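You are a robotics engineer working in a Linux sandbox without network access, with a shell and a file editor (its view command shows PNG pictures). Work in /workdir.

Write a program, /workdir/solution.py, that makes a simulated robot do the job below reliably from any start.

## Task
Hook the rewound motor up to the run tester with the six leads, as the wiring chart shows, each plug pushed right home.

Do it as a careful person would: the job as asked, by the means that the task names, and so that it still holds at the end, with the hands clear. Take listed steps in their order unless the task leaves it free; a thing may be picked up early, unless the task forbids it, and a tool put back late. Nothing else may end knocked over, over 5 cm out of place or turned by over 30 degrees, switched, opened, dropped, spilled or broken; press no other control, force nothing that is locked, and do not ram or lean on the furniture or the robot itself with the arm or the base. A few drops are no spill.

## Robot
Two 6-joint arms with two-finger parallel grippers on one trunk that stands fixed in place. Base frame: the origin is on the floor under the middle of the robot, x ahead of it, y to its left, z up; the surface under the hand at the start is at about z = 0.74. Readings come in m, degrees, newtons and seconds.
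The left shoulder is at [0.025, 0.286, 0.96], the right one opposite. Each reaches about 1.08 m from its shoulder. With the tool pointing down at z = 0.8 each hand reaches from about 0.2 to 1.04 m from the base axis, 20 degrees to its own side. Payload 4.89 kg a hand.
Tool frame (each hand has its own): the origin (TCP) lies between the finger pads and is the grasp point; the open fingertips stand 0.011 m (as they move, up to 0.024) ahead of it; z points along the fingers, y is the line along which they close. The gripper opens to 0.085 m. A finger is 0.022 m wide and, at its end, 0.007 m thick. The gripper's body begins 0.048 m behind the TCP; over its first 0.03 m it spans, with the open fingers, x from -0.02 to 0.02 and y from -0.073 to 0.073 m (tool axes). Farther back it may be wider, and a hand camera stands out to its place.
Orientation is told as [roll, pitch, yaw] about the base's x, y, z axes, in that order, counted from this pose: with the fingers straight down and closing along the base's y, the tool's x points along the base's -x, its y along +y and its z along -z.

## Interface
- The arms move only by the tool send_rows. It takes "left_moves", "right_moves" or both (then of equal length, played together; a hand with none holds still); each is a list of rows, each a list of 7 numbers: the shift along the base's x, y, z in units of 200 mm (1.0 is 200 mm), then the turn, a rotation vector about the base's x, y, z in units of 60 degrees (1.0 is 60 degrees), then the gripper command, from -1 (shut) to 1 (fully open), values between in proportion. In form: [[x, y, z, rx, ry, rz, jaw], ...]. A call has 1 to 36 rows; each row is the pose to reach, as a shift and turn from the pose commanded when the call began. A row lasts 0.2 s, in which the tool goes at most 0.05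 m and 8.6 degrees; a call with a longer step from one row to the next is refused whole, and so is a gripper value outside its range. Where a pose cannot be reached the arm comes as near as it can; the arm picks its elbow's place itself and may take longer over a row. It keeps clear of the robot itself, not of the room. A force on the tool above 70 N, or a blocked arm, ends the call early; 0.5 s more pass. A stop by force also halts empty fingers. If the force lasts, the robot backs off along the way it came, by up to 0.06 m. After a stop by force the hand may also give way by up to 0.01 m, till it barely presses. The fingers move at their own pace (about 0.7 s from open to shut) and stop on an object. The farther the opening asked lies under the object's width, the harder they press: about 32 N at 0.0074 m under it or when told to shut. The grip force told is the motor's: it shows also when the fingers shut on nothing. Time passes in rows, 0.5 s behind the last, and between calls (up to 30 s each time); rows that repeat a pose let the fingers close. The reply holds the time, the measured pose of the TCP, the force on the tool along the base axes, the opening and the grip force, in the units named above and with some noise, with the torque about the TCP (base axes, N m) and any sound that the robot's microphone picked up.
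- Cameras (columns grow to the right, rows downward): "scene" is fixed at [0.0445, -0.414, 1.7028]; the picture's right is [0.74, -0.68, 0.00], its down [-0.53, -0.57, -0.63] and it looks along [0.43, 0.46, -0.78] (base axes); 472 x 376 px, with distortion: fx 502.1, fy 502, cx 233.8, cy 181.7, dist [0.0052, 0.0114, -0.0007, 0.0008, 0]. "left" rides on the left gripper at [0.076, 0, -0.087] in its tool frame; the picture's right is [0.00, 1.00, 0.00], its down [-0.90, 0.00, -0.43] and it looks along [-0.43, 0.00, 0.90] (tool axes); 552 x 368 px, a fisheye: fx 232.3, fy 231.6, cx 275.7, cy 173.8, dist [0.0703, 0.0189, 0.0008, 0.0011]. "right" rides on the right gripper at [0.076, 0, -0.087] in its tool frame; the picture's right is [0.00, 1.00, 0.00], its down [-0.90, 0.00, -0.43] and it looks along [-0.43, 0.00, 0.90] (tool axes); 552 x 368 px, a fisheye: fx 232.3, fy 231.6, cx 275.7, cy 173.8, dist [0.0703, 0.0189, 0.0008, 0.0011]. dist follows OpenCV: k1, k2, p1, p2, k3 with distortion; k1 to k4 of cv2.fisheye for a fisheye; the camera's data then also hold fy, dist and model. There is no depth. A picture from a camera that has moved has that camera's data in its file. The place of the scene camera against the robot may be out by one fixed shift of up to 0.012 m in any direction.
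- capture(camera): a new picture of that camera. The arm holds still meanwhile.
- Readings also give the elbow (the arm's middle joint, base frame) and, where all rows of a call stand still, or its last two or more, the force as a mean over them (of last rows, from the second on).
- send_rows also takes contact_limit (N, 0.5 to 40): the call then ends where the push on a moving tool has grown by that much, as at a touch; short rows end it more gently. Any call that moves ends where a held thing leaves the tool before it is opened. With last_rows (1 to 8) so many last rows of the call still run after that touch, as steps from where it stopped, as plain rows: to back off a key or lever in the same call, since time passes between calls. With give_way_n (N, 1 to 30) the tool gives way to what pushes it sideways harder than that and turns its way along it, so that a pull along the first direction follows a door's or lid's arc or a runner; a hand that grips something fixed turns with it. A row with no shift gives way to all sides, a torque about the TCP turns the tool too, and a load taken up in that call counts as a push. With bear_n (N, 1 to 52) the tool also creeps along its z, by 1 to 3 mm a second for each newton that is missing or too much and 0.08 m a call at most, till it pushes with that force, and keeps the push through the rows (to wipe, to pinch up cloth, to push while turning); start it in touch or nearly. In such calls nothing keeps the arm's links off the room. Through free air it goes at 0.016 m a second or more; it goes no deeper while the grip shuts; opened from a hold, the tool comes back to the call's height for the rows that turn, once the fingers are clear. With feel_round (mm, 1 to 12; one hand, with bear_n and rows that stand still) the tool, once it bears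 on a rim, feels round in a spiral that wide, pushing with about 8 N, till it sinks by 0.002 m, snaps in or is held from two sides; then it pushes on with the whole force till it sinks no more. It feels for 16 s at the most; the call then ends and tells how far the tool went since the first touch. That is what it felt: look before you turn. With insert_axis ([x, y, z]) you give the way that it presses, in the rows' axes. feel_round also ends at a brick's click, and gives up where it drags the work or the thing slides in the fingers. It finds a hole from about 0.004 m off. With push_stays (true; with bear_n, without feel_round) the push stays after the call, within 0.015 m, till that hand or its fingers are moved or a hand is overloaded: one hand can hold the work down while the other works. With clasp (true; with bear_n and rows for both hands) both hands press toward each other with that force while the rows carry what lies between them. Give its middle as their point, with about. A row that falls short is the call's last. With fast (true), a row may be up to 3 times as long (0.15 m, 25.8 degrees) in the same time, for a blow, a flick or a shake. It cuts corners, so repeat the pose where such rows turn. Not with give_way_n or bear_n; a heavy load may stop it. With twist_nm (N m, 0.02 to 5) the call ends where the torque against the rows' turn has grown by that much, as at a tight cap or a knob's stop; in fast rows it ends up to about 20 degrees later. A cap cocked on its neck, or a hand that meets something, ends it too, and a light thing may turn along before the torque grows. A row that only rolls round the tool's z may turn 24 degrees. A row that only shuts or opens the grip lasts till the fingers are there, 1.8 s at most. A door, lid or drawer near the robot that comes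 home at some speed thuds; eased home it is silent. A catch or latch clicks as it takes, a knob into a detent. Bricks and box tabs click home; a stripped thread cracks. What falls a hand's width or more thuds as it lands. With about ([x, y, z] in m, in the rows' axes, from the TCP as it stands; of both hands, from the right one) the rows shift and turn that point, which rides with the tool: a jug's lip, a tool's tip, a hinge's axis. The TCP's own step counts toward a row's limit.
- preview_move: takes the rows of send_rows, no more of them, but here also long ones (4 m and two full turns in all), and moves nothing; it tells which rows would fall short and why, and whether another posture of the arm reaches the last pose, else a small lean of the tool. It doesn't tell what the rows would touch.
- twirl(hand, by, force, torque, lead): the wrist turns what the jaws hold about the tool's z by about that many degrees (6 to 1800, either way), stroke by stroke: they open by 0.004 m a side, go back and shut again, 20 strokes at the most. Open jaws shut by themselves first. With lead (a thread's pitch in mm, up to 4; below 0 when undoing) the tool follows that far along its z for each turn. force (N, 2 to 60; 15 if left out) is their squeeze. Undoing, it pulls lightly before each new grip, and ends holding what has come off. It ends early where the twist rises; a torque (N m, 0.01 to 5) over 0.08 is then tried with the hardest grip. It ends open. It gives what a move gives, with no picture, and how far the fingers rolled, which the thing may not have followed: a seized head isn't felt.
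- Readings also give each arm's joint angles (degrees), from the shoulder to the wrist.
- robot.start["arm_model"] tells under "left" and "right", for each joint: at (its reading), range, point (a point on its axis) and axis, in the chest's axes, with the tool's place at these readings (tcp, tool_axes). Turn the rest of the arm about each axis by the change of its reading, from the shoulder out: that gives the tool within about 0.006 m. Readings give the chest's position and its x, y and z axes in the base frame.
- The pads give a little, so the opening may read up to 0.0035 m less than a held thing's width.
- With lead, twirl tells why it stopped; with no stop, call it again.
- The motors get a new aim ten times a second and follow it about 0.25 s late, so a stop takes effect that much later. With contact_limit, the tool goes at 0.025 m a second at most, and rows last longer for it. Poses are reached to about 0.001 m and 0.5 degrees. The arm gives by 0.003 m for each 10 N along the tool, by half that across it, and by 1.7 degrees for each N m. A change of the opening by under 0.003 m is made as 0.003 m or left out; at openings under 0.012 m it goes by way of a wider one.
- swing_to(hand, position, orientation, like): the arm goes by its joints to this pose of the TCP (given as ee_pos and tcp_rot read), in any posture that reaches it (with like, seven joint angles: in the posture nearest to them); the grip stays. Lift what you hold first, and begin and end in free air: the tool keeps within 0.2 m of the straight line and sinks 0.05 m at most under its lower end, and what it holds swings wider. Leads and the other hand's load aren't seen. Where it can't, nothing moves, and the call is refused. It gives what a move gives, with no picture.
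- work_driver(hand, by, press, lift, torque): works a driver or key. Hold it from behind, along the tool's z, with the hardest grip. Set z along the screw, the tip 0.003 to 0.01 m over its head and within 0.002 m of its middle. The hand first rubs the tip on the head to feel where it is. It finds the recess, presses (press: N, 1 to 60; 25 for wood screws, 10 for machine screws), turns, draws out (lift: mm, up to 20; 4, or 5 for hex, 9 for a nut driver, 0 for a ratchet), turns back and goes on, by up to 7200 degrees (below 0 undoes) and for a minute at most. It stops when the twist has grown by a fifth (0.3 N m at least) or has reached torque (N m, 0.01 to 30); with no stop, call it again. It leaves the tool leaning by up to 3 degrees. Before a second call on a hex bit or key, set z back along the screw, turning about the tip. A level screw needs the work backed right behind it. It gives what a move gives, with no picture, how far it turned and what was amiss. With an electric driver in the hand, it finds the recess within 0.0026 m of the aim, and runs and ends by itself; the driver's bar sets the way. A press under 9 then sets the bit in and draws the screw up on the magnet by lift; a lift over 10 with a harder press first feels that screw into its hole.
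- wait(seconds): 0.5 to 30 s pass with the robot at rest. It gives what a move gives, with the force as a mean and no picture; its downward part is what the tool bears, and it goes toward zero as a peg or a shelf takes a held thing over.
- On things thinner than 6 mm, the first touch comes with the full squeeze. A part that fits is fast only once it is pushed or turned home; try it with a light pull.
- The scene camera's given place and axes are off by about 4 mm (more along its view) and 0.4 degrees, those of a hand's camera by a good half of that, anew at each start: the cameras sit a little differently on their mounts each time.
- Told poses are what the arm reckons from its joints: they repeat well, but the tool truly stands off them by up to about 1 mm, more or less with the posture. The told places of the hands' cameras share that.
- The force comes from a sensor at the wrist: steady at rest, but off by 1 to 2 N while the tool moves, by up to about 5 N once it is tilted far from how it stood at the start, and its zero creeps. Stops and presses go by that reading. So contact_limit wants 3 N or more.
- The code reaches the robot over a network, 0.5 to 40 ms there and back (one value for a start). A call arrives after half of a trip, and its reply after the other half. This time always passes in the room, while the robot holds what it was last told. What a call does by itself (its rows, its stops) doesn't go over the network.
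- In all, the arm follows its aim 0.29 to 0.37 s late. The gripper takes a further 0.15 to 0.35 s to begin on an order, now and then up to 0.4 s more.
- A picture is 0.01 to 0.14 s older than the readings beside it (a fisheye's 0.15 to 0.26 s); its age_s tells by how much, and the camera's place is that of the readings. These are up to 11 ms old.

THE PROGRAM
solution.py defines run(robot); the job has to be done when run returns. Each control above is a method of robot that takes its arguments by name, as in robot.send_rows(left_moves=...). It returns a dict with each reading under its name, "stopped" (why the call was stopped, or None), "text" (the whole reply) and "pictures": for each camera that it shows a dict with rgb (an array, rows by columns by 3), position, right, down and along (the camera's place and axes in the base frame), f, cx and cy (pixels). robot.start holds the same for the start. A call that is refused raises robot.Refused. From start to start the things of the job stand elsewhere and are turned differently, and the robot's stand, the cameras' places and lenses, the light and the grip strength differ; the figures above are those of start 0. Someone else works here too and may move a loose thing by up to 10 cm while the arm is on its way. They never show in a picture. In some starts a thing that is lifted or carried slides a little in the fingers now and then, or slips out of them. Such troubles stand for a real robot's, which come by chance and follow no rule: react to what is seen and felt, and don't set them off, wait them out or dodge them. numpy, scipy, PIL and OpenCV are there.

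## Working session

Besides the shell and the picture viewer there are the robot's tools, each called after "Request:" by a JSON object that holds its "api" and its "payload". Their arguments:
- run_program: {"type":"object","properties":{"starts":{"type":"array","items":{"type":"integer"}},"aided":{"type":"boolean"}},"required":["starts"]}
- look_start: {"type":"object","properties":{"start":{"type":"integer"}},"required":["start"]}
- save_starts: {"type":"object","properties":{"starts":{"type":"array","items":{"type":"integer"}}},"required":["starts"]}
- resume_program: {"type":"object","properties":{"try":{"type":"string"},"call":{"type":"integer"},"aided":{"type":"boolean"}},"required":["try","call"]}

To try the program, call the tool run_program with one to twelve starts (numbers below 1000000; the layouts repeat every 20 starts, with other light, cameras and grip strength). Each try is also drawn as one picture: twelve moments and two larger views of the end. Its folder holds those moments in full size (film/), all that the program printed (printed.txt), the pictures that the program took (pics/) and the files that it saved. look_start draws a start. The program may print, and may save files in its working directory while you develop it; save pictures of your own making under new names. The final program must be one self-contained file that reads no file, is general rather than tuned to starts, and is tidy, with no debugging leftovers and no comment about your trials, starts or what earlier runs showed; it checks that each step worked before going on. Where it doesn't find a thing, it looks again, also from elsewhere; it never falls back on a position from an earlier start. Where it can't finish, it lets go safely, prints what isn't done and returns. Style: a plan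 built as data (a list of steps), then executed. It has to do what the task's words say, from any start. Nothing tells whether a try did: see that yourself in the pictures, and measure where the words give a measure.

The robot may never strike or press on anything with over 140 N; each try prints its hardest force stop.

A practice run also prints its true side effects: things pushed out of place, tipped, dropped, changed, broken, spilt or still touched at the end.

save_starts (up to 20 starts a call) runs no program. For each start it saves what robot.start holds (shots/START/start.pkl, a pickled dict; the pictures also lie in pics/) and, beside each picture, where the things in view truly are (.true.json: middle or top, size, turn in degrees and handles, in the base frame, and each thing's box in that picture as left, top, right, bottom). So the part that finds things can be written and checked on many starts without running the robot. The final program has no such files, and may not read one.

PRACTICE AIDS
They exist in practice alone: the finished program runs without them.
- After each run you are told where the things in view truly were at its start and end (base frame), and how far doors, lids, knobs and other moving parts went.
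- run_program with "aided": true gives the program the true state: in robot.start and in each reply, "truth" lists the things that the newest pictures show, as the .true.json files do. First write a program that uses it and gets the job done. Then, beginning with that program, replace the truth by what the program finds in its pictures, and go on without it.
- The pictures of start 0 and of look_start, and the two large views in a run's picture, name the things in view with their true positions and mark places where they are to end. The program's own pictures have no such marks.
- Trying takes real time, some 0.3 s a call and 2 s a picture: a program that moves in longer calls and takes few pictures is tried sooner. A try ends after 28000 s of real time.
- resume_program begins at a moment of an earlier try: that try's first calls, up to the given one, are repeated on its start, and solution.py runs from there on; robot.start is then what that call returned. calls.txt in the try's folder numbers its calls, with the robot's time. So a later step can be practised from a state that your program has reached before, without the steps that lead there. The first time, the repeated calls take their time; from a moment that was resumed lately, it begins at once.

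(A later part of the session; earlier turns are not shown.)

View /workdir/tmp/m.png

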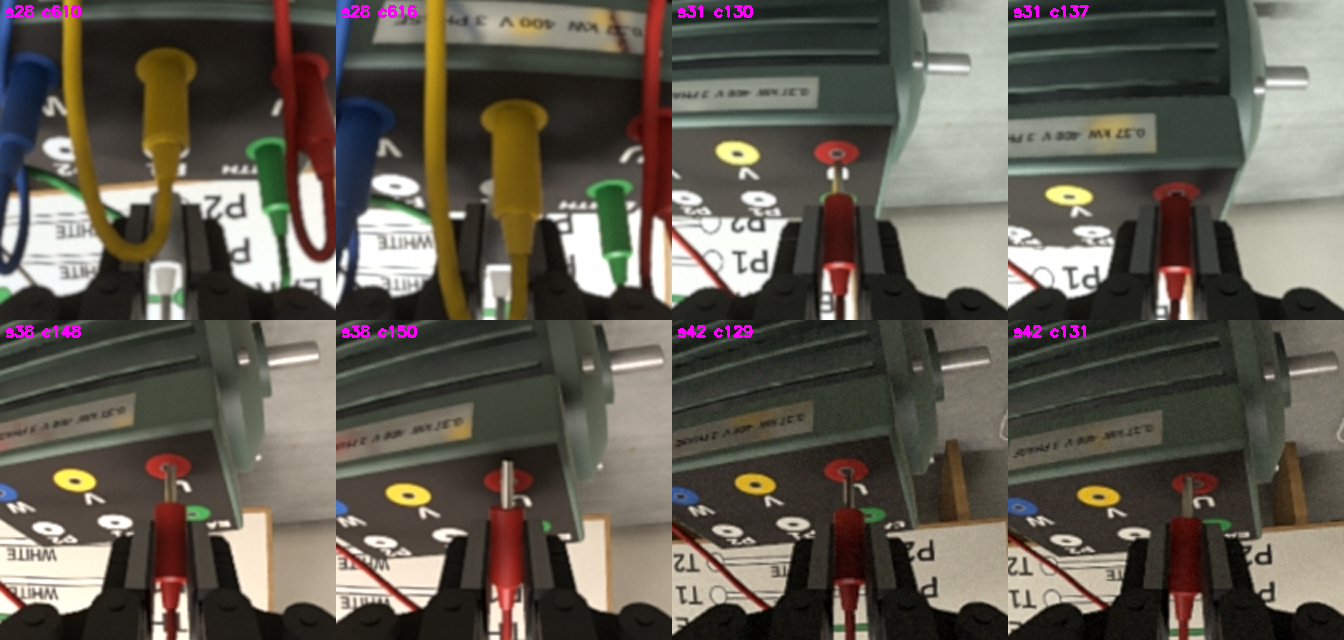

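```bash
cd /workdir && wc -l src/*.py && cat dev/build.sh
```

```text
  127 src/10_head.py
  225 src/20_view.py
  154 src/30_plugs.py
  208 src/40_arm.py
  178 src/50_cell.py
  186 src/55_bench.py
  556 src/60_job.py
   49 src/70_plan.py
 1683 total
#!/bin/sh
cd /workdir; cat src/*.py dev/hooks.py "$@" > solution.py; python -m py_compile solution.py && wc -l solution.py
```

```bash
cd /workdir && cat src/60_job.py
```

```text
# ---------------------------------------------------------------- handling the leads

GRIP_BACK = 0.020       # how far behind its front a plug is taken
STANDOFF = 0.035        # how far before its socket a pin stops for a last look
HANG = 0.58             # the height of the hand from which a lead hangs clear of the bench
SPAN = 0.44             # how far from one plug the other may lie with the cord still slack
SNAG = 6.5              # the rise in pull, in newtons, that tells of a caught cord
AWKWARD = 2.5           # the cost of a grasp from which the plug is first moved to a better place
SKEWS = (0, 10, -10, 20, -20, 30, -30, 40, -40)
STARTED = 0.0095        # the depth short of which a pin that won't go on is wedged
WOBBLE = 3              # degrees that the hand rocks to free it
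GIVE = 0.00042          # metres that arm and pads yield for each newton along the pin
# For each device: how the fingers may lean on the plug and the hand be spun about the pin, best first; from where
# the hand comes to the socket; and which way it leaves.
Entry = namedtuple("Entry", "tilts spins approach retreat")
ENTRIES = {
    "tester": Entry({45: 0, 55: 0.4, 35: 0.8, 28: 1.2, 21: 1.8}, (10, 20, 0, 30, -10, 40, -20, 50, -30, 60, -40, -50),
                    (-0.02, -0.02, 0.07), (-0.02, 0, 0.07)),
    "motor": Entry({55: 0, 45: 1.2}, (15, 0, 30, -15, -30, -45, -60, -75, -90), (-0.01, -0.06, 0.04), (-0.04, 0, 0.06)),
}

# A way to hold a plug for its socket, with the last joint's angle there; and a way to take a lying plug so.
Option = namedtuple("Option", "cost hold spin roll")
Grasp = namedtuple("Grasp", "cost plug option skew opening pose")


class Job(Bench):
    """The right hand plugs the leads in; the left one holds the tester and fetches what lies too far off."""

    def __init__(self, robot):
        super().__init__(robot)
        self.worker, self.helper = self.hands["right"], self.hands["left"]
        self.braced = self.doubted = False
        self.failed_grasps = []
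        self.failed_entries = Counter()
        self.troubles = 0
        self.aim = dict.fromkeys(MODELS, 0.0)

    # ------------------------------------------------------------ choosing

    def options(self, name, socket):
        """For each lean of the fingers, the best way for the working hand to enter the socket."""
        hand, device, entry, options = self.worker, self.devices[name], ENTRIES[name], []
        for tilt, tilt_cost in entry.tilts.items():
            hold, ways = Hold(tilt, GRIP_BACK), []
            for rank, spin in enumerate(entry.spins):
                before = hold.entering(device, socket, spin, -STANDOFF)
                poses = [hold.entering(device, socket, spin, PIN), hold.from_behind().entering(device, socket, spin, PIN),
                         before, shifted(before, entry.approach)]
                room = self.room_at(hand, *poses, shifted(poses[1], entry.retreat), fingers=False)
                if room > 0:
                    joints = [hand.arm.inverse(pose) for pose in poses]
                    cost = tilt_cost + 0.15 * rank + 100 * max(0.012 - room, 0) + 0.7 * self.failed_entries[socket, tilt]
                    ways.append(Option(cost + max(9 - min(map(hand.arm.slack, joints)), 0) / 3, hold, spin, joints[0][5]))
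            options += sorted(ways, key=lambda way: way.cost)[:1]
        if not options:
            raise Setback("the socket is out of reach")
        return options

    def best_grasp(self, hand, plugs, options, flat=None, skews=SKEWS):
        """The best way for the hand to take one of the plugs, or None."""
        best = None
        for skew, option, plug in product(skews, options, plugs):
            cost, opening = option.cost + (skew / 25) ** 2, NARROW + 0.0003 * abs(skew)
            if best and cost >= best.cost:
                continue
            clutter, aside = flat.clutter(plug, option.hold, skew, opening) if flat else (0, 0)
            pose = option.hold.lying(plug, skew, aside)
            room = self.room_at(hand, pose, shifted(pose, 0.06 * UP))
            if room < 0.003:
                continue
            joints = hand.arm.inverse(pose)
            cost += abs(joints[5] - option.roll) / 6 + max(22 - hand.arm.slack(joints), 0) / 6
            cost += 120 * max(0.014 - room, 0) + 8 * clutter + max(52 - np.degrees(joints[2]), 0) / 6
            cost += sum(2 for failed in self.failed_grasps if len(paced([failed, pose], 0.006, 7)) == 1)
            if not best or cost < best.cost:
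                best = Grasp(cost, plug, option, skew, opening, pose)
        return best

    def free_spot(self, lead, xs, ys, best):
        """The spot of that range where a plug of the lead would lie free and handy, its pin to the right."""
        free, hold = self.free_bench(lead), Hold(max(ENTRIES["motor"].tilts), GRIP_BACK)
        outlet = self.devices["tester"].socket(LEADS[lead].tester)

        def cost(offset):
            spot = self.middle() + (*offset, PLUG_RADIUS)
            gap = GROUND.read(free, spot + np.outer((-0.01, 0.02), heading(90))).min()
            room = self.room_at(self.worker, hold.lying(Plug(None, spot, -90, 1)))
            return (max(0.05 - gap, 0) + 2 * max(np.linalg.norm(spot - outlet) - SPAN, 0) + max(0.03 - room, 0)
                    + 0.15 * np.linalg.norm(np.subtract(offset, best)) + max(0.42 - spot[0], 0) * (spot[1] < -0.3))

        offset = min(product(np.arange(*xs, 0.015), np.arange(*ys, 0.015)), key=cost)
        log("spot", np.array(offset), round(cost(offset), 3))
        return Plug(LEADS[lead].colour, self.middle() + (*offset, PLUG_RADIUS), -90, 0.76)

    def right_spot(self, lead):
        return self.free_spot(lead, (-0.175, -0.07), (-0.49, -0.39), (-0.13, -0.45))

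    def front_spot(self, lead):
        return self.free_spot(lead, (-0.215, -0.16), (-0.05, 0.09), (-0.2, 0.04))

    def aloft(self, position, roll):
        """A pose for carrying a plug level, with the wrist turned well to the side of its stop that roll lies on."""
        hand = self.worker
        return Pose(position, facing(bearing(hand.arm.outward(position)) + 22 * np.sign(roll), min(hand.hold.tilt, 36)))

    def dips(self, hand):
        """Lines of poses that lift a plug off the bench and tip its pin down, so that crossing cords slide off."""
        start, azimuth = hand.pose, hand.hold.azimuth(hand.pose.rotation)
        for dip, out in product((33, 17, 0), (0, 0.025)):
            yield [shifted(start, 0.02 * UP), Pose(start.position + (-out, 0, 0.06), facing(azimuth, hand.hold.tilt - dip))]

    def hoists(self, over, roll):
        """Lines of poses that lift the lead till it hangs free and then take it to over."""
        hand, start = self.worker, self.worker.pose
        for pull, straight, extra in product((0, 0.06, 0.12, 0.2, 0.3), (0.19, 0.08), (0, 360, -360)):
            inwards = pull * unit((over - start.position) * (1, 1, 0))
            top = self.aloft(np.r_[start.position[:2], over[2]] + inwards, roll)
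            yaw = wrap(hand.hold.azimuth(top.rotation) - hand.hold.azimuth(start.rotation)) + extra
            if abs(yaw) < 340:
                yield [*turning([start.position + straight * UP + inwards / 3, top.position],
                                start.rotation, top.rotation, yaw),
                       *(self.aloft(top.position + (over - top.position) * share, roll) for share in (0.25, 0.5, 0.75, 1))]

    def descents(self, way, roll, goal):
        """Lines of poses that set the hanging plug down and draw its cord out along the way to the goal."""
        hand = self.worker
        down, drawn = (self.aloft(hand.pose.position + shift, roll) for shift in (-0.06 * UP, 0.06 * way - 0.09 * UP))
        for power, bow in product((1, 3, 0.5), (0, 0.04, 0.08)):
            line = []
            for share in np.linspace(0, 1, 9):
                position = drawn.position + (goal.position - drawn.position) * share + np.sin(np.pi * share) * bow * heading(0)
                line.append(between(self.aloft(position, roll), Pose(position, goal.rotation), share ** power))
            yield [down, *line]

    def arches(self, hand, lead, goal):
        """Lines of poses that take a plug from the bench round the front of the tester to the goal over the motor."""
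        start, hold = hand.pose, hand.hold
        outlet, motor = self.devices["tester"].socket(LEADS[lead].tester), self.devices["motor"]
        azimuth = hold.azimuth(goal.rotation)
        level = facing(azimuth, hold.tilt)
        clockwise = (azimuth - hold.azimuth(start.rotation) - 90) % 360 - 270
        for rise, out, yaw in product((0, 0.03, -0.03), (0, 0.05, -0.05), (clockwise, clockwise + 360, clockwise - 360)):
            lifted = start.position + 0.1 * UP
            front = outlet + (-0.17 - out, -0.03, 0.29 + rise)
            beside = motor.origin + (-0.10 - out, -0.14, 0.32 + rise)
            if abs(yaw) < 330:
                yield [between(start, shifted(start, 0.1 * UP), 0.5), *turning([lifted, front], start.rotation, level, yaw),
                       *turning([front, beside], level, goal.rotation, 0), shifted(goal, ENTRIES["motor"].approach), goal]

    def bracing_pose(self, socket, busy):
        """The helping hand's pose on the tester's top, clear of the working hand at the busy poses."""
        hand, tester = self.helper, self.devices["tester"]
        others = np.vstack([self.worker.arm.balls(self.worker.arm.inverse(pose)) for pose in busy])
        _, _, _, _, top = tester.model.boxes[0]
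        ways = []
        for lean, x, aside, azimuth in product((0, 12, 24, 34), (0.07, 0.095), (0, 0.03, 0.06), (120, 90, 150, 60)):
            spot = tester.point(x, 0.5 * tester.model.sockets[socket][1] + aside, top)
            rotation = turn(np.radians(lean) * np.cross(hand.arm.outward(spot), UP)) @ facing(azimuth, 0)
            pose = Pose(spot - rotation[:, 2] * FINGER_CORNER[2], rotation)
            cost = lean / 20 + 15 * aside + 10 * (x - 0.07)
            if not ways or cost < min(way[0] for way in ways):
                room = self.room_at(hand, pose, shifted(pose, 0.06 * UP), others=others, fingers=False, cords=True)
                if room > -0.012:
                    cost += max(20 - hand.arm.slack(hand.arm.inverse(pose)), 0) / 15
                    ways.append((cost + 150 * max(0.012 - room, 0), pose))
        if not ways:
            raise Setback("the tester cannot be held")
        log("brace cost", round(min(way[0] for way in ways), 2))
        return min(ways, key=lambda way: way[0])[1]

    # ------------------------------------------------------------ taking up, carrying and putting down

    def lower(self, hand, pose):
        """Lower the fingertips until they touch; returns how far above the pose that was."""
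        self.move(hand, shifted(pose, 0.016 * UP), step=0.02, rest=1)
        self.move(hand, shifted(pose, -0.006 * UP), step=0.003, contact_limit=4)
        return hand.measured.position[2] - pose.position[2]

    def rise(self, hand):
        self.move(hand, shifted(hand.pose, 0.06 * UP), step=0.02, rest=1)
        hand.pose = hand.measured

    def close_grasp(self, hand, lead, options, limit):
        """The best way to take a plug of the lead as a close look shows it; None if its cost is over the limit."""
        limit -= 1.2 * self.troubles
        grasp = self.best_grasp(hand, self.loose[lead], options)
        for _ in range(3):
            log("far cost", hand.side, grasp and round(grasp.cost - grasp.option.cost, 2))
            if not grasp or grasp.cost - grasp.option.cost > limit:
                return None
            expected = self.last_seen[lead] = grasp.plug.centre
            flat = self.inspect(hand, expected, grasp.plug.azimuth + grasp.skew)
            grasp = self.best_grasp(hand, self.note_plugs(lead, flat), options, flat)
            if grasp and np.linalg.norm(grasp.plug.centre - expected) < 0.06:
                log("grasp", hand.side, round(grasp.cost, 2), grasp.plug.centre[:2], round(grasp.plug.azimuth), "tilt", grasp.option.hold.tilt,
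                    "spin", grasp.option.spin, "skew", grasp.skew, flat.clutter(grasp.plug, grasp.option.hold, grasp.skew, grasp.opening))
                return grasp if grasp.cost - grasp.option.cost < limit + 2.5 else None
            grasp = grasp or self.best_grasp(hand, self.loose[lead], options)
        return None

    def pick(self, hand, lead, grasp):
        """Lower the fingers to the bench round a plug or a cord and shut them on it."""
        self.failed_grasps.append(grasp.pose)
        hand.set_opening(grasp.opening)
        self.travel({hand: shifted(grasp.pose, 0.06 * UP)}, rest=1)
        height = self.lower(hand, grasp.pose)
        log("touch", round(height * 1000, 1))
        if height > 0.003:
            self.set_fingers(hand, grasp.opening - 0.0055)
            height = self.lower(hand, grasp.pose)
            log("touch", round(height * 1000, 1))
        hand.hold, hand.lead = grasp.option.hold, lead
        if height < 0.0035:
            self.move(hand, shifted(hand.pose, 0.0008 * UP))
            self.set_fingers(hand, 0)
        if height >= 0.0035 or not hand.holding():
            self.let_go(hand)
            self.rise(hand)
            raise Setback("the fingers did not get the lead")
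        self.failed_grasps.pop()
        hand.way_back, hand.idle = [hand.pose], hand.force
        self.loose[lead] = [plug for plug in self.loose[lead] if plug is not grasp.plug]
        self.lying[LEADS[lead].colour][:] = False
        self.look(hand)

    def carry(self, hand, line, stretch=3, step=0.033, rest=0):
        """Follow the line with a lead, a stretch of rows at a time, as long as it stays held and its cord is free."""
        rows = paced([hand.pose, *line], step) + [line[-1]] * rest
        for first in range(0, len(rows), stretch):
            pull, part = hand.force, rows[first:first + stretch]
            reply = self.play({hand: part})
            if not hand.holding() or "left the tool" in reply["text"]:
                raise Setback("the lead slipped out of the fingers")
            if reply["stopped"] or max(np.linalg.norm(hand.force - pull), np.linalg.norm(hand.force - hand.idle) / 2.5) > SNAG:
                raise Setback("the cord is caught")
            if np.linalg.norm(hand.measured.position - part[-1].position) > 0.012:
                raise Setback("the %s hand did not arrive" % hand.side)
            hand.way_back += part

    def put_down(self, hand, pose):
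        """Lay the held plug on the bench at the pose and let go of it."""
        self.lower(hand, pose)
        self.move(hand, shifted(hand.pose, 0.001 * UP))
        azimuth = hand.hold.azimuth(hand.pose.rotation)
        centre = hand.tip() - (PIN + BODY / 2) * heading(azimuth)
        self.loose[hand.lead].insert(0, Plug(LEADS[hand.lead].colour, np.r_[centre[:2], GROUND.z], azimuth, 0.76))
        self.let_go(hand)
        self.rise(hand)

    def release(self, hand):
< truncated lines 254-256 >
...ide in (1, -1))
        below = Pose(np.r_[position[:2], TABLE - min(lowest, (rotation @ hand.hold.tip)[2])], rotation)
        if hand.holding() and self.room_at(hand, hand.pose, below, cords=True) > 0:
            self.put_down(hand, below)
        else:
            self.let_go(hand)
            self.rise(hand)

    def take_back(self, hand):
        """Carry the held plug back the way it came and put it down."""
        rest, *way = hand.way_back
        self.move(hand, hand.pose, *way[::-1], step=0.03)
        self.move(hand, *self.clearest(hand, self.routes(hand, shifted(rest, 0.03 * UP), TABLE)), step=0.03)
        if hand.holding():
            self.put_down(hand, rest)

    def let_go(self, hand):
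        self.last_seen[hand.lead] = hand.tip()
        self.set_fingers(hand, NARROW)
        hand.hold = None

    def bring_out(self, lead):
        """With either hand, move a plug of the lead to the open bench; returns False if no plug can be taken."""
        offers = []
        for hand in self.hands.values():
            place = self.right_spot(lead) if hand is self.worker and self.plugged_ends(lead) else self.front_spot(lead)
            holds = [Hold(tilt, GRIP_BACK) for tilt in (35, 20, 5, 50)]
            options = [Option(0.2 * rank, hold, 0, hand.arm.inverse(hold.lying(place))[5])
                       for rank, hold in enumerate(holds) if self.room_at(hand, hold.lying(place)) > 0]
            grasp = self.best_grasp(hand, self.loose[lead], options)
            offers += [(grasp.cost, hand, place, options)] if grasp else []
        if not offers:
            return False
        _, hand, place, options = min(offers, key=lambda offer: offer[0])
        grasp = self.close_grasp(hand, lead, options, AWKWARD + 2.4)
        if not grasp:
            return False
        self.pick(hand, lead, grasp)
        self.loose[lead] = []
        goal = hand.hold.lying(place)
        self.carry(hand, self.clearest(hand, self.dips(hand)))
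        self.carry(hand, self.clearest(hand, self.routes(hand, shifted(goal, 0.05 * UP), TABLE + 0.12)))
        self.put_down(hand, goal)
        return True

    def cord_grasp(self, lead):
        """A hand and a way for it to take the lead by a bare stretch of its cord."""
        options = [Option(tilt / 20, Hold(tilt, BODY / 2, widths=(0.001, 0.0135)), 0, 0) for tilt in (4, 20)]
        outlets = [(self.devices["tester"].socket(LEADS[lead].tester), 0.14)] if self.plugged_ends(lead) else []
        tried = [(pose.position, 0.02) for pose in self.failed_grasps]
        for _ in range(5):
            spot = self.bare_cord(lead, outlets + tried)
            if spot is None:
                break
            tried.append((spot, 0.05))
            viewer = self.viewer(spot, 180)
            if viewer:
                flat = self.inspect(viewer, spot, 180)
                cords = [cord._replace(azimuth=cord.azimuth + half) for cord in flat.cords(LEADS[lead].colour)
                         if np.linalg.norm(cord.centre - spot) < 0.06 for half in (0, 180)][:12]
                for hand in (self.worker, self.helper):
                    grasp = self.best_grasp(hand, cords, options, flat, skews=(0, 25, -25, 50, -50))
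                    log("cord", hand.side, spot, len(cords), grasp and (round(grasp.cost, 2), grasp.skew, grasp.plug))
                    if grasp and grasp.cost < 7:
                        self.park(self.other(hand))
                        return hand, grasp
        raise Setback("no part of the lead can be taken")

    def tow(self, lead):
        """Take the lead by its cord and draw it out, so that a plug comes to lie on the open bench."""
        hand, grasp = self.cord_grasp(lead)
        self.pick(hand, lead, grasp)
        self.loose[lead] = []
        place = self.right_spot(lead) if hand is self.worker else self.front_spot(lead)
        if hand is self.worker and not self.plugged_ends(lead):
            roll = hand.joints[5]
            self.lay_out(lead, roll, self.aloft(self.middle() + (-0.17, -0.1, 0.1), roll))
        else:
            way = bearing(place.centre - hand.pose.position)
            rotation = yawed(hand.pose.rotation, np.clip(wrap(way + 180 - hand.hold.azimuth(hand.pose.rotation)), -20, 20))
            line = self.clearest(hand, self.routes(hand, Pose(place.centre + 0.08 * UP, rotation), TABLE + 0.1))
            if self.play({hand: paced([hand.pose, *line], 0.01)}, contact_limit=5)["stopped"]:
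                self.move(hand, shifted(hand.pose, -0.03 * heading(way)), step=0.02)
        self.release(hand)

    def lay_out(self, lead, roll, goal):
        """Hang the lead from the hand, lay its free end down on the right, and go on to the goal."""
        hand, place = self.worker, self.right_spot(lead)
        way = unit((goal.position - place.centre) * (1, 1, 0))
        self.carry(hand, self.clearest(hand, self.dips(hand)))
        line = self.clearest(hand, self.hoists(place.centre - 0.04 * way + (HANG - PLUG_RADIUS) * UP, roll))
        self.loose[lead] = []
        self.carry(hand, line[:-4])
        self.carry(hand, line[-4:], stretch=36, step=0.025, rest=6)
        self.robot.capture(camera="scene")
        self.carry(hand, self.clearest(hand, self.descents(way, roll, goal)), stretch=36, step=0.03, rest=1)
        self.loose[lead] = [place]

    def resting_pose(self, roll):
        """Where the plug held before the tester could be put down."""
        hand = self.worker
        poses = (hand.hold.lying(Plug(None, hand.tip() + (-out, -0.03, 0), side * np.sign(roll), 1))
                 for out in (0.04, 0.01) for side in (60, 90, 30))
        return max(poses, key=lambda pose: min(self.room_at(hand, pose, shifted(pose, 0.06 * UP)), 0.02))

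    # ------------------------------------------------------------ plugging in

    def brace(self, socket, busy):
        """Hold the tester down with the helping hand."""
        hand, pose = self.helper, self.bracing_pose(socket, busy)
        hand.set_opening(0)
        self.travel({hand: shifted(pose, 0.06 * UP)}, height=TABLE + 0.26, rest=1)
        self.braced = True
        height = self.lower(hand, pose)
        log("brace touch", round(height * 1000, 1))
        if not -0.005 < height < 0.012:
            raise Setback("the tester's top is not where it should be")
        self.play({hand: [hand.pose] * 4}, bear_n=50, push_stays=True, insert_axis=(-UP).tolist())

    def unbrace(self):
        if self.braced:
            self.braced = False
            self.rise(self.helper)
            self.helper.set_opening(NARROW)

    def depth(self, name, socket):
        device = self.devices[name]
        return (self.worker.tip() - device.socket(socket)) @ device.inward

    def press(self, name, socket, force):
        """Push the pin on, a little at a time, until the plug snaps home or the push reaches that force."""
        hand, inward = self.worker, self.devices[name].inward
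        for _ in range(16):
            missing = force - (hand.idle - hand.force) @ inward
            log("   tip", ((hand.tip() - self.devices[name].socket(socket)) @ self.devices[name].axes * 1000).round(1), round(force - missing, 1))
            if self.snapped or missing < 1.5 or self.depth(name, socket) > PIN + 0.004 + 0.0002 * force:
                break
            self.play({hand: [shifted(hand.pose, min(0.0035, GIVE * missing + 0.0004) * inward)]})
        self.play({hand: [hand.measured]})

    def wobble(self, name, force):
        """Rock the hand in a cone about the pin's tip while it pushes with that force, which frees a wedged pin."""
        hand, device = self.worker, self.devices[name]
        upright, tip = hand.measured.rotation, hand.tip() + GIVE * force * device.inward
        leans = (np.radians(WOBBLE) * heading(phase)[:2] @ device.face_axes for phase in range(0, 720, 60))
        rotations = [*(turn(lean) @ upright for lean in leans), upright]
        self.play({hand: [Pose(tip - rotation @ hand.hold.tip, rotation) for rotation in rotations]})
        self.play({hand: [hand.measured]})
        log("   WOBBLE", force, ((hand.tip() - device.origin) @ device.inward * 1000).round(1))

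    def sticks(self, name):
        """Whether the pin holds against a light pull, as it does only in a hole."""
        hand, inward = self.worker, self.devices[name].inward
        self.play({hand: [shifted(hand.pose, -0.003 * inward)] * 2})
        pull = (hand.force - hand.idle) @ inward
        log("   pull", round(pull, 1))
        self.play({hand: [hand.measured]})
        return pull > 2

    def regrip(self, hold):
        """Let go of a plug that sticks in its socket and take it again with that hold."""
        hand, tip = self.worker, self.worker.tip()
        self.set_fingers(hand, 0.018)
        hand.pose = hand.measured
        self.move(hand, Pose(tip - hand.pose.rotation @ hold.tip, hand.pose.rotation), step=0.01, rest=1)
        hand.hold = hold
        self.set_fingers(hand, 0)

    def start_pin(self, name, socket, spin):
        """Feel for the hole and push the pin part of the way in; returns whether it is in the hole."""
        hand, device = self.worker, self.devices[name]
        across = device.face_axes[0]
        self.snapped = False
        self.move(hand, shifted(hand.hold.entering(device, socket, spin, -0.005), self.aim[name] * across),
                  step=0.012, rest=2)
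        hand.idle = hand.force
        self.look(hand)
        reply = self.play({hand: [hand.pose] * 2}, bear_n=10, feel_round=5, insert_axis=device.inward.tolist())
        if "sank" not in reply["text"] and self.depth(name, socket) < 0.007:
            return False
        offset = (hand.tip() - device.socket(socket)) @ across
        self.press(name, socket, 15)
        for _ in range(2):
            if not self.snapped and self.depth(name, socket) < STARTED:
                self.wobble(name, 14)
        if self.snapped or (0.007 < self.depth(name, socket) < PIN + 0.008 and self.sticks(name)):
            self.aim[name] += 0.5 * (np.clip(offset, -0.002, 0.002) - self.aim[name])
            return True
        return False

    def drive_home(self, name, socket):
        """Push a started plug home from behind its body; failing that, take it by its body again."""
        hand = self.worker
        body, tail = hand.hold, hand.hold.from_behind()
        for _ in range(3):
            self.regrip(tail)
            if hand.holding():
                break
            change = 0.004 if hand.opening > tail.widths[0] else -0.004
            tail = Hold(tail.tilt, tail.back + change, tail.lift, tail.widths)
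        for force in (26, 36, 48):
            if not self.snapped and hand.holding():
                self.press(name, socket, force)
            if not self.snapped and hand.holding() and self.depth(name, socket) < PIN + 0.008:
                self.wobble(name, 0.7 * force)
        if not self.snapped:
            self.regrip(body)

    def insert(self, name, socket, spin):
        """Push the held plug home and let go of it, or draw it back out."""
        hand, device = self.worker, self.devices[name]
        started = self.start_pin(name, socket, spin)
        if started and not self.snapped:
            self.drive_home(name, socket)
        if not self.snapped:
            self.look(hand)
            for _ in range(3 * started):
                self.wobble(name, -12)
            self.move(hand, shifted(hand.pose, -0.025 * device.inward), step=0.006, rest=1)
            hand.pose = hand.measured
            raise Setback("the plug did not go home")
        self.plugged.add((name, socket))
        self.troubles = 0
        self.let_go(hand)
        hand.pose = hand.measured
        self.move(hand, shifted(hand.pose, ENTRIES[name].retreat), step=0.02, rest=1)
        hand.pose = hand.measured
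        self.look(hand)

    def take(self, lead, name, socket):
        """Take a loose plug of the lead in a hold that suits the socket, after moving it to a better place if need be."""
        options = self.options(name, socket)
        for _ in range(4):
            found = self.loose[lead] or self.search(lead)
            grasp = self.close_grasp(self.worker, lead, options, AWKWARD)
            if grasp:
                self.pick(self.worker, lead, grasp)
                self.failed_entries[socket, grasp.option.hold.tilt] += 1
                return grasp.option
            if self.loose[lead] or not found:
                log("BRING OUT")
                if not self.bring_out(lead):
                    log("TOW")
                    self.tow(lead)
                self.troubles = 0
        raise Setback("no plug of the lead can be taken")

    def plug_tester(self, lead):
        """Push one plug of the lead home in the tester, and leave the other lying handy on the right."""
        hand, socket = self.worker, LEADS[lead].tester
        if ("tester", socket) in self.plugged:
            return
        doubted, self.doubted = self.doubted, False
        if doubted:
            self.check(hand, "tester")
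        _, hold, spin, roll = self.take(lead, "tester", socket)

        def at(depth):
            return hold.entering(self.devices["tester"], socket, spin, depth)

        self.lay_out(lead, roll, shifted(at(-STANDOFF), ENTRIES["tester"].approach))
        rest = self.resting_pose(roll)
        hand.way_back = [rest, hand.pose]
        if not self.correct(hand, "tester") and not doubted:
            self.doubted = True
            raise Setback("the tester is not where it was")
        self.carry(hand, [at(-STANDOFF)], stretch=36, step=0.025)
        self.brace(socket, [at(-STANDOFF), at(PIN)])
        hand.pose = hand.measured
        self.correct(hand, "tester")
        self.insert("tester", socket, spin)
        self.unbrace()

    def plug_motor(self, lead):
        """Take the lead's other plug round to the motor and push it home there."""
        hand, socket = self.worker, LEADS[lead].motor
        if ("motor", socket) in self.plugged:
            return
        if not self.plugged_ends(lead):
            raise Setback("its other end is not in the tester")
        self.check(self.helper, "motor")
        _, hold, spin, _ = self.take(lead, "motor", socket)
        before = hold.entering(self.devices["motor"], socket, spin, -STANDOFF)
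        self.carry(hand, self.clearest(hand, self.arches(hand, lead, before)), rest=2)
        hand.pose = hand.measured
        self.insert("motor", socket, spin)

    def recover(self):
        """After a setback: take the helping hand off the tester, and take any held plug back and put it down."""
        self.troubles = (self.troubles + 1) % 6
        self.unbrace()
        for hand in self.hands.values():
            if hand.holding():
                with suppress(Setback):
                    self.take_back(hand)
            if hand.hold:
                self.release(hand)

    def withdraw(self):
        for hand in self.hands.values():
            self.park(hand)
```

```bash
cd /workdir && sed -n 250,260p src/60_job.py; cat src/70_plan.py src/55_bench.py
```

```text
        self.let_go(hand)
        self.rise(hand)

    def release(self, hand):
        """Lay what the hand holds on the bench right below it; where there is no room for that, just let go."""
        position, rotation = hand.pose
        lowest = min((rotation @ (FINGER_CORNER * (side, 1, 1)))[2] for side in (1, -1))
        below = Pose(np.r_[position[:2], TABLE - min(lowest, (rotation @ hand.hold.tip)[2])], rotation)
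        if hand.holding() and self.room_at(hand, hand.pose, below, cords=True) > 0:
            self.put_down(hand, below)
        else:


# ---------------------------------------------------------------- the plan

# Each step is a method of the job, its arguments, and how often it is tried. The tester's sockets are filled from
# left to right, so that no cord on its way to the motor crosses a socket that is still free.
Step = namedtuple("Step", "action arguments tries")
WIRING = [Step(action, (lead,), 6) for lead in LEADS for action in ("plug_tester", "plug_motor")]
PLAN = [
    Step("survey", (), 3),
    *WIRING,
    *WIRING,    # a second round takes up what the first one had to leave
    Step("withdraw", (), 3),
]


def perform(job, step):
    """Try a step until it works; returns None, or else what went wrong last."""
    trouble = None
    for _ in range(step.tries):
        try:
            log("=====", step.action, *step.arguments)
            getattr(job, step.action)(*step.arguments)
            return None
        except Exception as setback:
            trouble = setback
            log("SETBACK", step.arguments, setback, "" if isinstance(setback, Setback) else "CRASH " + repr(__import__("traceback").format_exc()))
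            job.robot.capture(camera="scene")
        try:
            job.recover()
        except Exception as setback:
            trouble = setback
            log("SETBACK in recover", setback, "" if isinstance(setback, Setback) else "CRASH " + repr(__import__("traceback").format_exc()))
    return trouble


def execute(job, plan):
    troubles = {}
    for step in plan:
        troubles[step] = perform(job, step)
        if not job.devices:
            break
    for step, trouble in troubles.items():
        if trouble:
            print("Not done: %s: %s" % (" ".join((step.action, *step.arguments)), trouble))


def run(robot):
    execute(Job(robot), PLAN)


# ---------------------------------------------------------------- keeping track of what lies on the bench

NARROW = 0.021
GROUND = Grid((0.1, 1.0), (-0.8, 0.8), TABLE + PLUG_RADIUS, 0.005)
# Where to look for a lost plug, from the point midway between the devices.
SWEEP = ((-0.13, -0.44), (-0.15, -0.24), (-0.15, -0.04), (-0.15, 0.16), (0.05, -0.42), (-0.15, 0.36), (0.04, 0.4),
         (0.02, 0.0))
# From where a device is looked at once plugs stand in it: (azimuth, tilt) of the hand.
LOOKS = {"motor": ((30, 12), (100, 12), (170, 12)), "tester": ((0, 35), (-50, 25), (50, 25))}


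class Bench(Cell):
    """Looking: where the devices stand and where the leads lie."""

    def __init__(self, robot):
        super().__init__(robot)
        self.loose = {lead: [] for lead in LEADS}
        self.last_seen = {}
        self.searches = 0
        self.lying = {colour: np.zeros(GROUND.shape, bool) for colour in COLOURS}

    def survey(self):
        """Find both devices, measure how the hands' cameras sit, and note where the leads lie."""
        for hand in self.hands.values():
            hand.set_opening(NARROW)
        views = []
        for x, y in ((0.46, 0.21), (0.62, 0.27), (0.78, 0.21), (0.40, 0.4), (0.62, 0.16)):
            self.travel({hand: Pose(np.array([x, y * side, 1.04]), facing(180, 0))
                         for hand, side in zip(self.hands.values(), (1, -1))})
            views += [(hand.side, self.look(hand)) for hand in self.hands.values()]
            found = {name: locate_device(name, [view for _, view in views]) for name in MODELS if len(views) > 2}
            if found and all(found.values()):
                break
        else:
            raise Setback("the motor or the tester is not to be seen")
        self.devices, overviews = found, list(views)
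        for hand in self.hands.values():
            views += [(hand.side, view) for view in self.circle_devices(hand)]
        mounts, self.devices = calibrate(self.devices, [
            (side, name, sighting) for side, view in views for name, device in self.devices.items()
            for sighting in find_discs(view, device, 0.009)])
        for side, mount in mounts.items():
            self.hands[side].mount = mount
        log("mounts", mounts, {n: d.pose for n, d in self.devices.items()})
        flats = [Flat(view.remounted(mounts[side]), view.position, 0.36, self.devices.values())
                 for side, view in overviews]
        for flat in reversed(flats):
            self.note_cords(flat)
        self.sort_plugs(flats)
        log("loose", {k: [(p.centre[:2], round(p.azimuth), round(p.score, 2)) for p in v] for k, v in self.loose.items()})

    def circle_devices(self, hand):
        """Close views of both devices from several sides."""
        motor, tester = self.devices["motor"], self.devices["tester"]
        panel, face = motor.point(0, 0, motor.model.height), tester.point(-0.06, 0, tester.model.height)
        side = 1 if hand.side == "left" else -1
        stations = [(face, 0.17, tester.pose[2], 40), (face, 0.2, tester.pose[2] + 60 * side, 25),
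                    (panel, 0.17, 30 * side, 12), (panel, 0.17, 100 * side, 12), (panel, 0.18, 180, 5)]
        self.park(self.other(hand))
        for target, distance, azimuth, tilt in stations:
            pose = viewpoint(target, distance, facing(azimuth, tilt))
            if self.room_at(hand, pose) > 0.02:
                self.travel({hand: pose})
                yield self.look(hand)

    def on_bench(self, points):
        x, y, _ = np.moveaxis(points - self.middle(), -1, 0)
        return (-0.32 < x) & (x < 0.17) & (np.abs(y) < 0.66)

    def sort_plugs(self, flats):
        """Give each lead the plugs of its colour that lie together; of like leads, the right one comes first."""
        for colour in COLOURS:
            plugs = distinct([plug for flat in flats for plug in flat.plugs(colour) if self.on_bench(plug.centre)], 0.011)
            leads, groups = [lead for lead in LEADS if LEADS[lead].colour == colour], []
            while plugs and len(groups) < len(leads):
                near = [np.linalg.norm(plug.centre - plugs[0].centre) < 0.15 for plug in plugs]
                groups.append([plug for plug, close in zip(plugs, near) if close][:2])
                plugs = [plug for plug, close in zip(plugs, near) if not close]
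            self.loose.update(zip(leads, sorted(groups, key=lambda group: group[0].centre[1])))

    def note_cords(self, flat):
        points = GROUND.points()
        seen = flat.grid.read(flat.seen.astype(np.float32), points) > 0.9
        for colour, lying in self.lying.items():
            lying[seen] = flat.grid.read(cv2.dilate(flat.maps[colour], flat.grid.disc(0.005)), points)[seen] > 0.5

    def note_plugs(self, lead, flat):
        """Bring the lead's known loose plugs up to date with a view; returns those that it shows."""
        eye, colour = flat.view.position, LEADS[lead].colour
        taken = [self.devices[name].socket(socket) - 0.016 * self.devices[name].inward for name, socket in self.plugged
                 if MODELS[name].sockets[socket][2] == colour]
        taken += [plug.centre for other in LEADS if other != lead for plug in self.loose[other] if plug.colour == colour]
        shown = [plug for plug in flat.plugs(colour) if self.on_bench(plug.centre) and plug.score > 0.75
                 and all(np.linalg.norm(np.cross(unit(plug.centre - eye), point - eye)) > 0.018 for point in taken)]
        unseen = [plug for plug in self.loose[lead] if not flat.shows(plug.centre)]
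        self.loose[lead] = distinct(shown + unseen, 0.011)[:2 - len(self.plugged_ends(lead))]
        log("shown", lead, [(p.centre[:2], round(p.azimuth), round(p.score, 2)) for p in flat.plugs(colour)])
        return [plug for plug in self.loose[lead] if any(plug is other for other in shown)]

    def plugged_ends(self, lead):
        return [name for name in MODELS if (name, getattr(LEADS[lead], name)) in self.plugged]

    def vantage(self, hand, point, azimuth):
        """A pose from which the hand sees the point from straight above, or None."""
        poses = (viewpoint(point, distance, facing(azimuth + change, 12))
                 for change in (0, 30, -30, 60, -60, 100, -100, 140, -140, 180) for distance in (0.23, 0.28, 0.34))
        return next((pose for pose in poses if self.room_at(hand, pose, cords=True) > 0.02), None)

    def viewer(self, point, azimuth):
        """A hand that can look down on the point, or None."""
        hands = sorted(self.hands.values(), key=lambda hand: (hand.side == "left") == (point[1] < self.middle()[1] + 0.12))
        return next((hand for hand in hands if self.vantage(hand, point, azimuth)), None)

    def inspect(self, hand, point, azimuth):
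        """A flat view of the bench round the point."""
        pose = self.vantage(hand, point, azimuth)
        if pose is None:
            raise Setback("a place on the bench cannot be looked at")
        self.park(self.other(hand))
        self.travel({hand: pose}, height=pose.position[2])
        flat = Flat(self.look(hand), point, 0.16, self.devices.values())
        self.note_cords(flat)
        return flat

    def search(self, lead):
        """Look for the lead's loose plugs where it was last seen, then all over the bench; returns whether one shows."""
        places = [self.middle() + (x, y, PLUG_RADIUS) for x, y in SWEEP]
        if lead in self.last_seen:
            last = np.r_[self.last_seen[lead][:2], GROUND.z]
            places = [last] + sorted(places, key=lambda place: np.linalg.norm(place - last))
        self.searches += 1
        azimuth = 90 * (self.searches % 2)
        for place in places:
            viewer = self.viewer(place, azimuth)
            if viewer and self.note_plugs(lead, self.inspect(viewer, place, azimuth)):
                return True
        return False

    def free_bench(self, lead):
        """A map of the distance from the cords of other colours."""
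        others = np.any([lying for colour, lying in self.lying.items() if colour != LEADS[lead].colour], axis=0)
        return cv2.distanceTransform((~others).astype(np.uint8), cv2.DIST_L2, 5) * GROUND.step

    def bare_cord(self, lead, avoid):
        """The spot where the lead's cord lies most in the open, away from the spots to avoid; or None."""
        lying = self.lying[LEADS[lead].colour] & self.on_bench(GROUND.points())
        points = GROUND.points()[lying]
        worth = np.minimum(self.free_bench(lead)[lying], 0.04)
        worth += 0.4 * np.min([np.minimum(device.distance(points), 0.1) for device in self.devices.values()], axis=0)
        worth -= 0.15 * np.linalg.norm((points - self.last_seen.get(lead, self.middle()))[:, :2], axis=1)
        for spot, radius in avoid:
            worth[np.linalg.norm((points - spot)[:, :2], axis=1) < radius] = -np.inf
        return points[np.argmax(worth)] if np.isfinite(worth).any() else None

    def free_discs(self, device, views):
        return [sighting for view in views for sighting in find_discs(view, device, 0.009)
                if (device.name, sighting[1]) not in self.plugged]

    def correct(self, hand, name):
        """Correct a device's place by what the hand sees of its free sockets now; returns whether it sees any."""
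        device = self.devices[name]
        sightings = self.free_discs(device, [self.look(hand)])
        self.devices[name], agreeing = fit_device(device, sightings, 0.5)
        log("recheck", [s[1] for s in sightings], agreeing, (self.devices[name].pose - device.pose) * (1000, 1000, 1))
        return agreeing > 0

    def check(self, hand, name):
        """Look at a device's free sockets; unless they are where expected, find its place anew from several sides."""
        device, views = self.devices[name], []
        target = device.point(0, 0, device.model.height) - 0.03 * device.inward * (1, 1, 0)
        for azimuth, tilt in LOOKS[name]:
            poses = (viewpoint(target, distance, facing(azimuth, tilt)) for distance in (0.25, 0.29))
            pose = next((pose for pose in poses if self.room_at(hand, pose, cords=True) > 0.02), None)
            if pose:
                self.park(self.other(hand))
                self.travel({hand: pose}, height=pose.position[2])
                views.append(self.look(hand))
                sightings = self.free_discs(device, views)
                fitted, agreeing = fit_device(device, sightings, 0.2)
                log("check", name, [s[1] for s in sightings], agreeing, (fitted.pose - device.pose) * (1000, 1000, 1))
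                if agreeing and max(np.linalg.norm(fitted.socket(s[1]) - device.socket(s[1])) for s in sightings) < 0.002:
                    return
        if views:
            self.devices[name] = fitted if agreeing >= 2 else locate_device(name, views) or device
```

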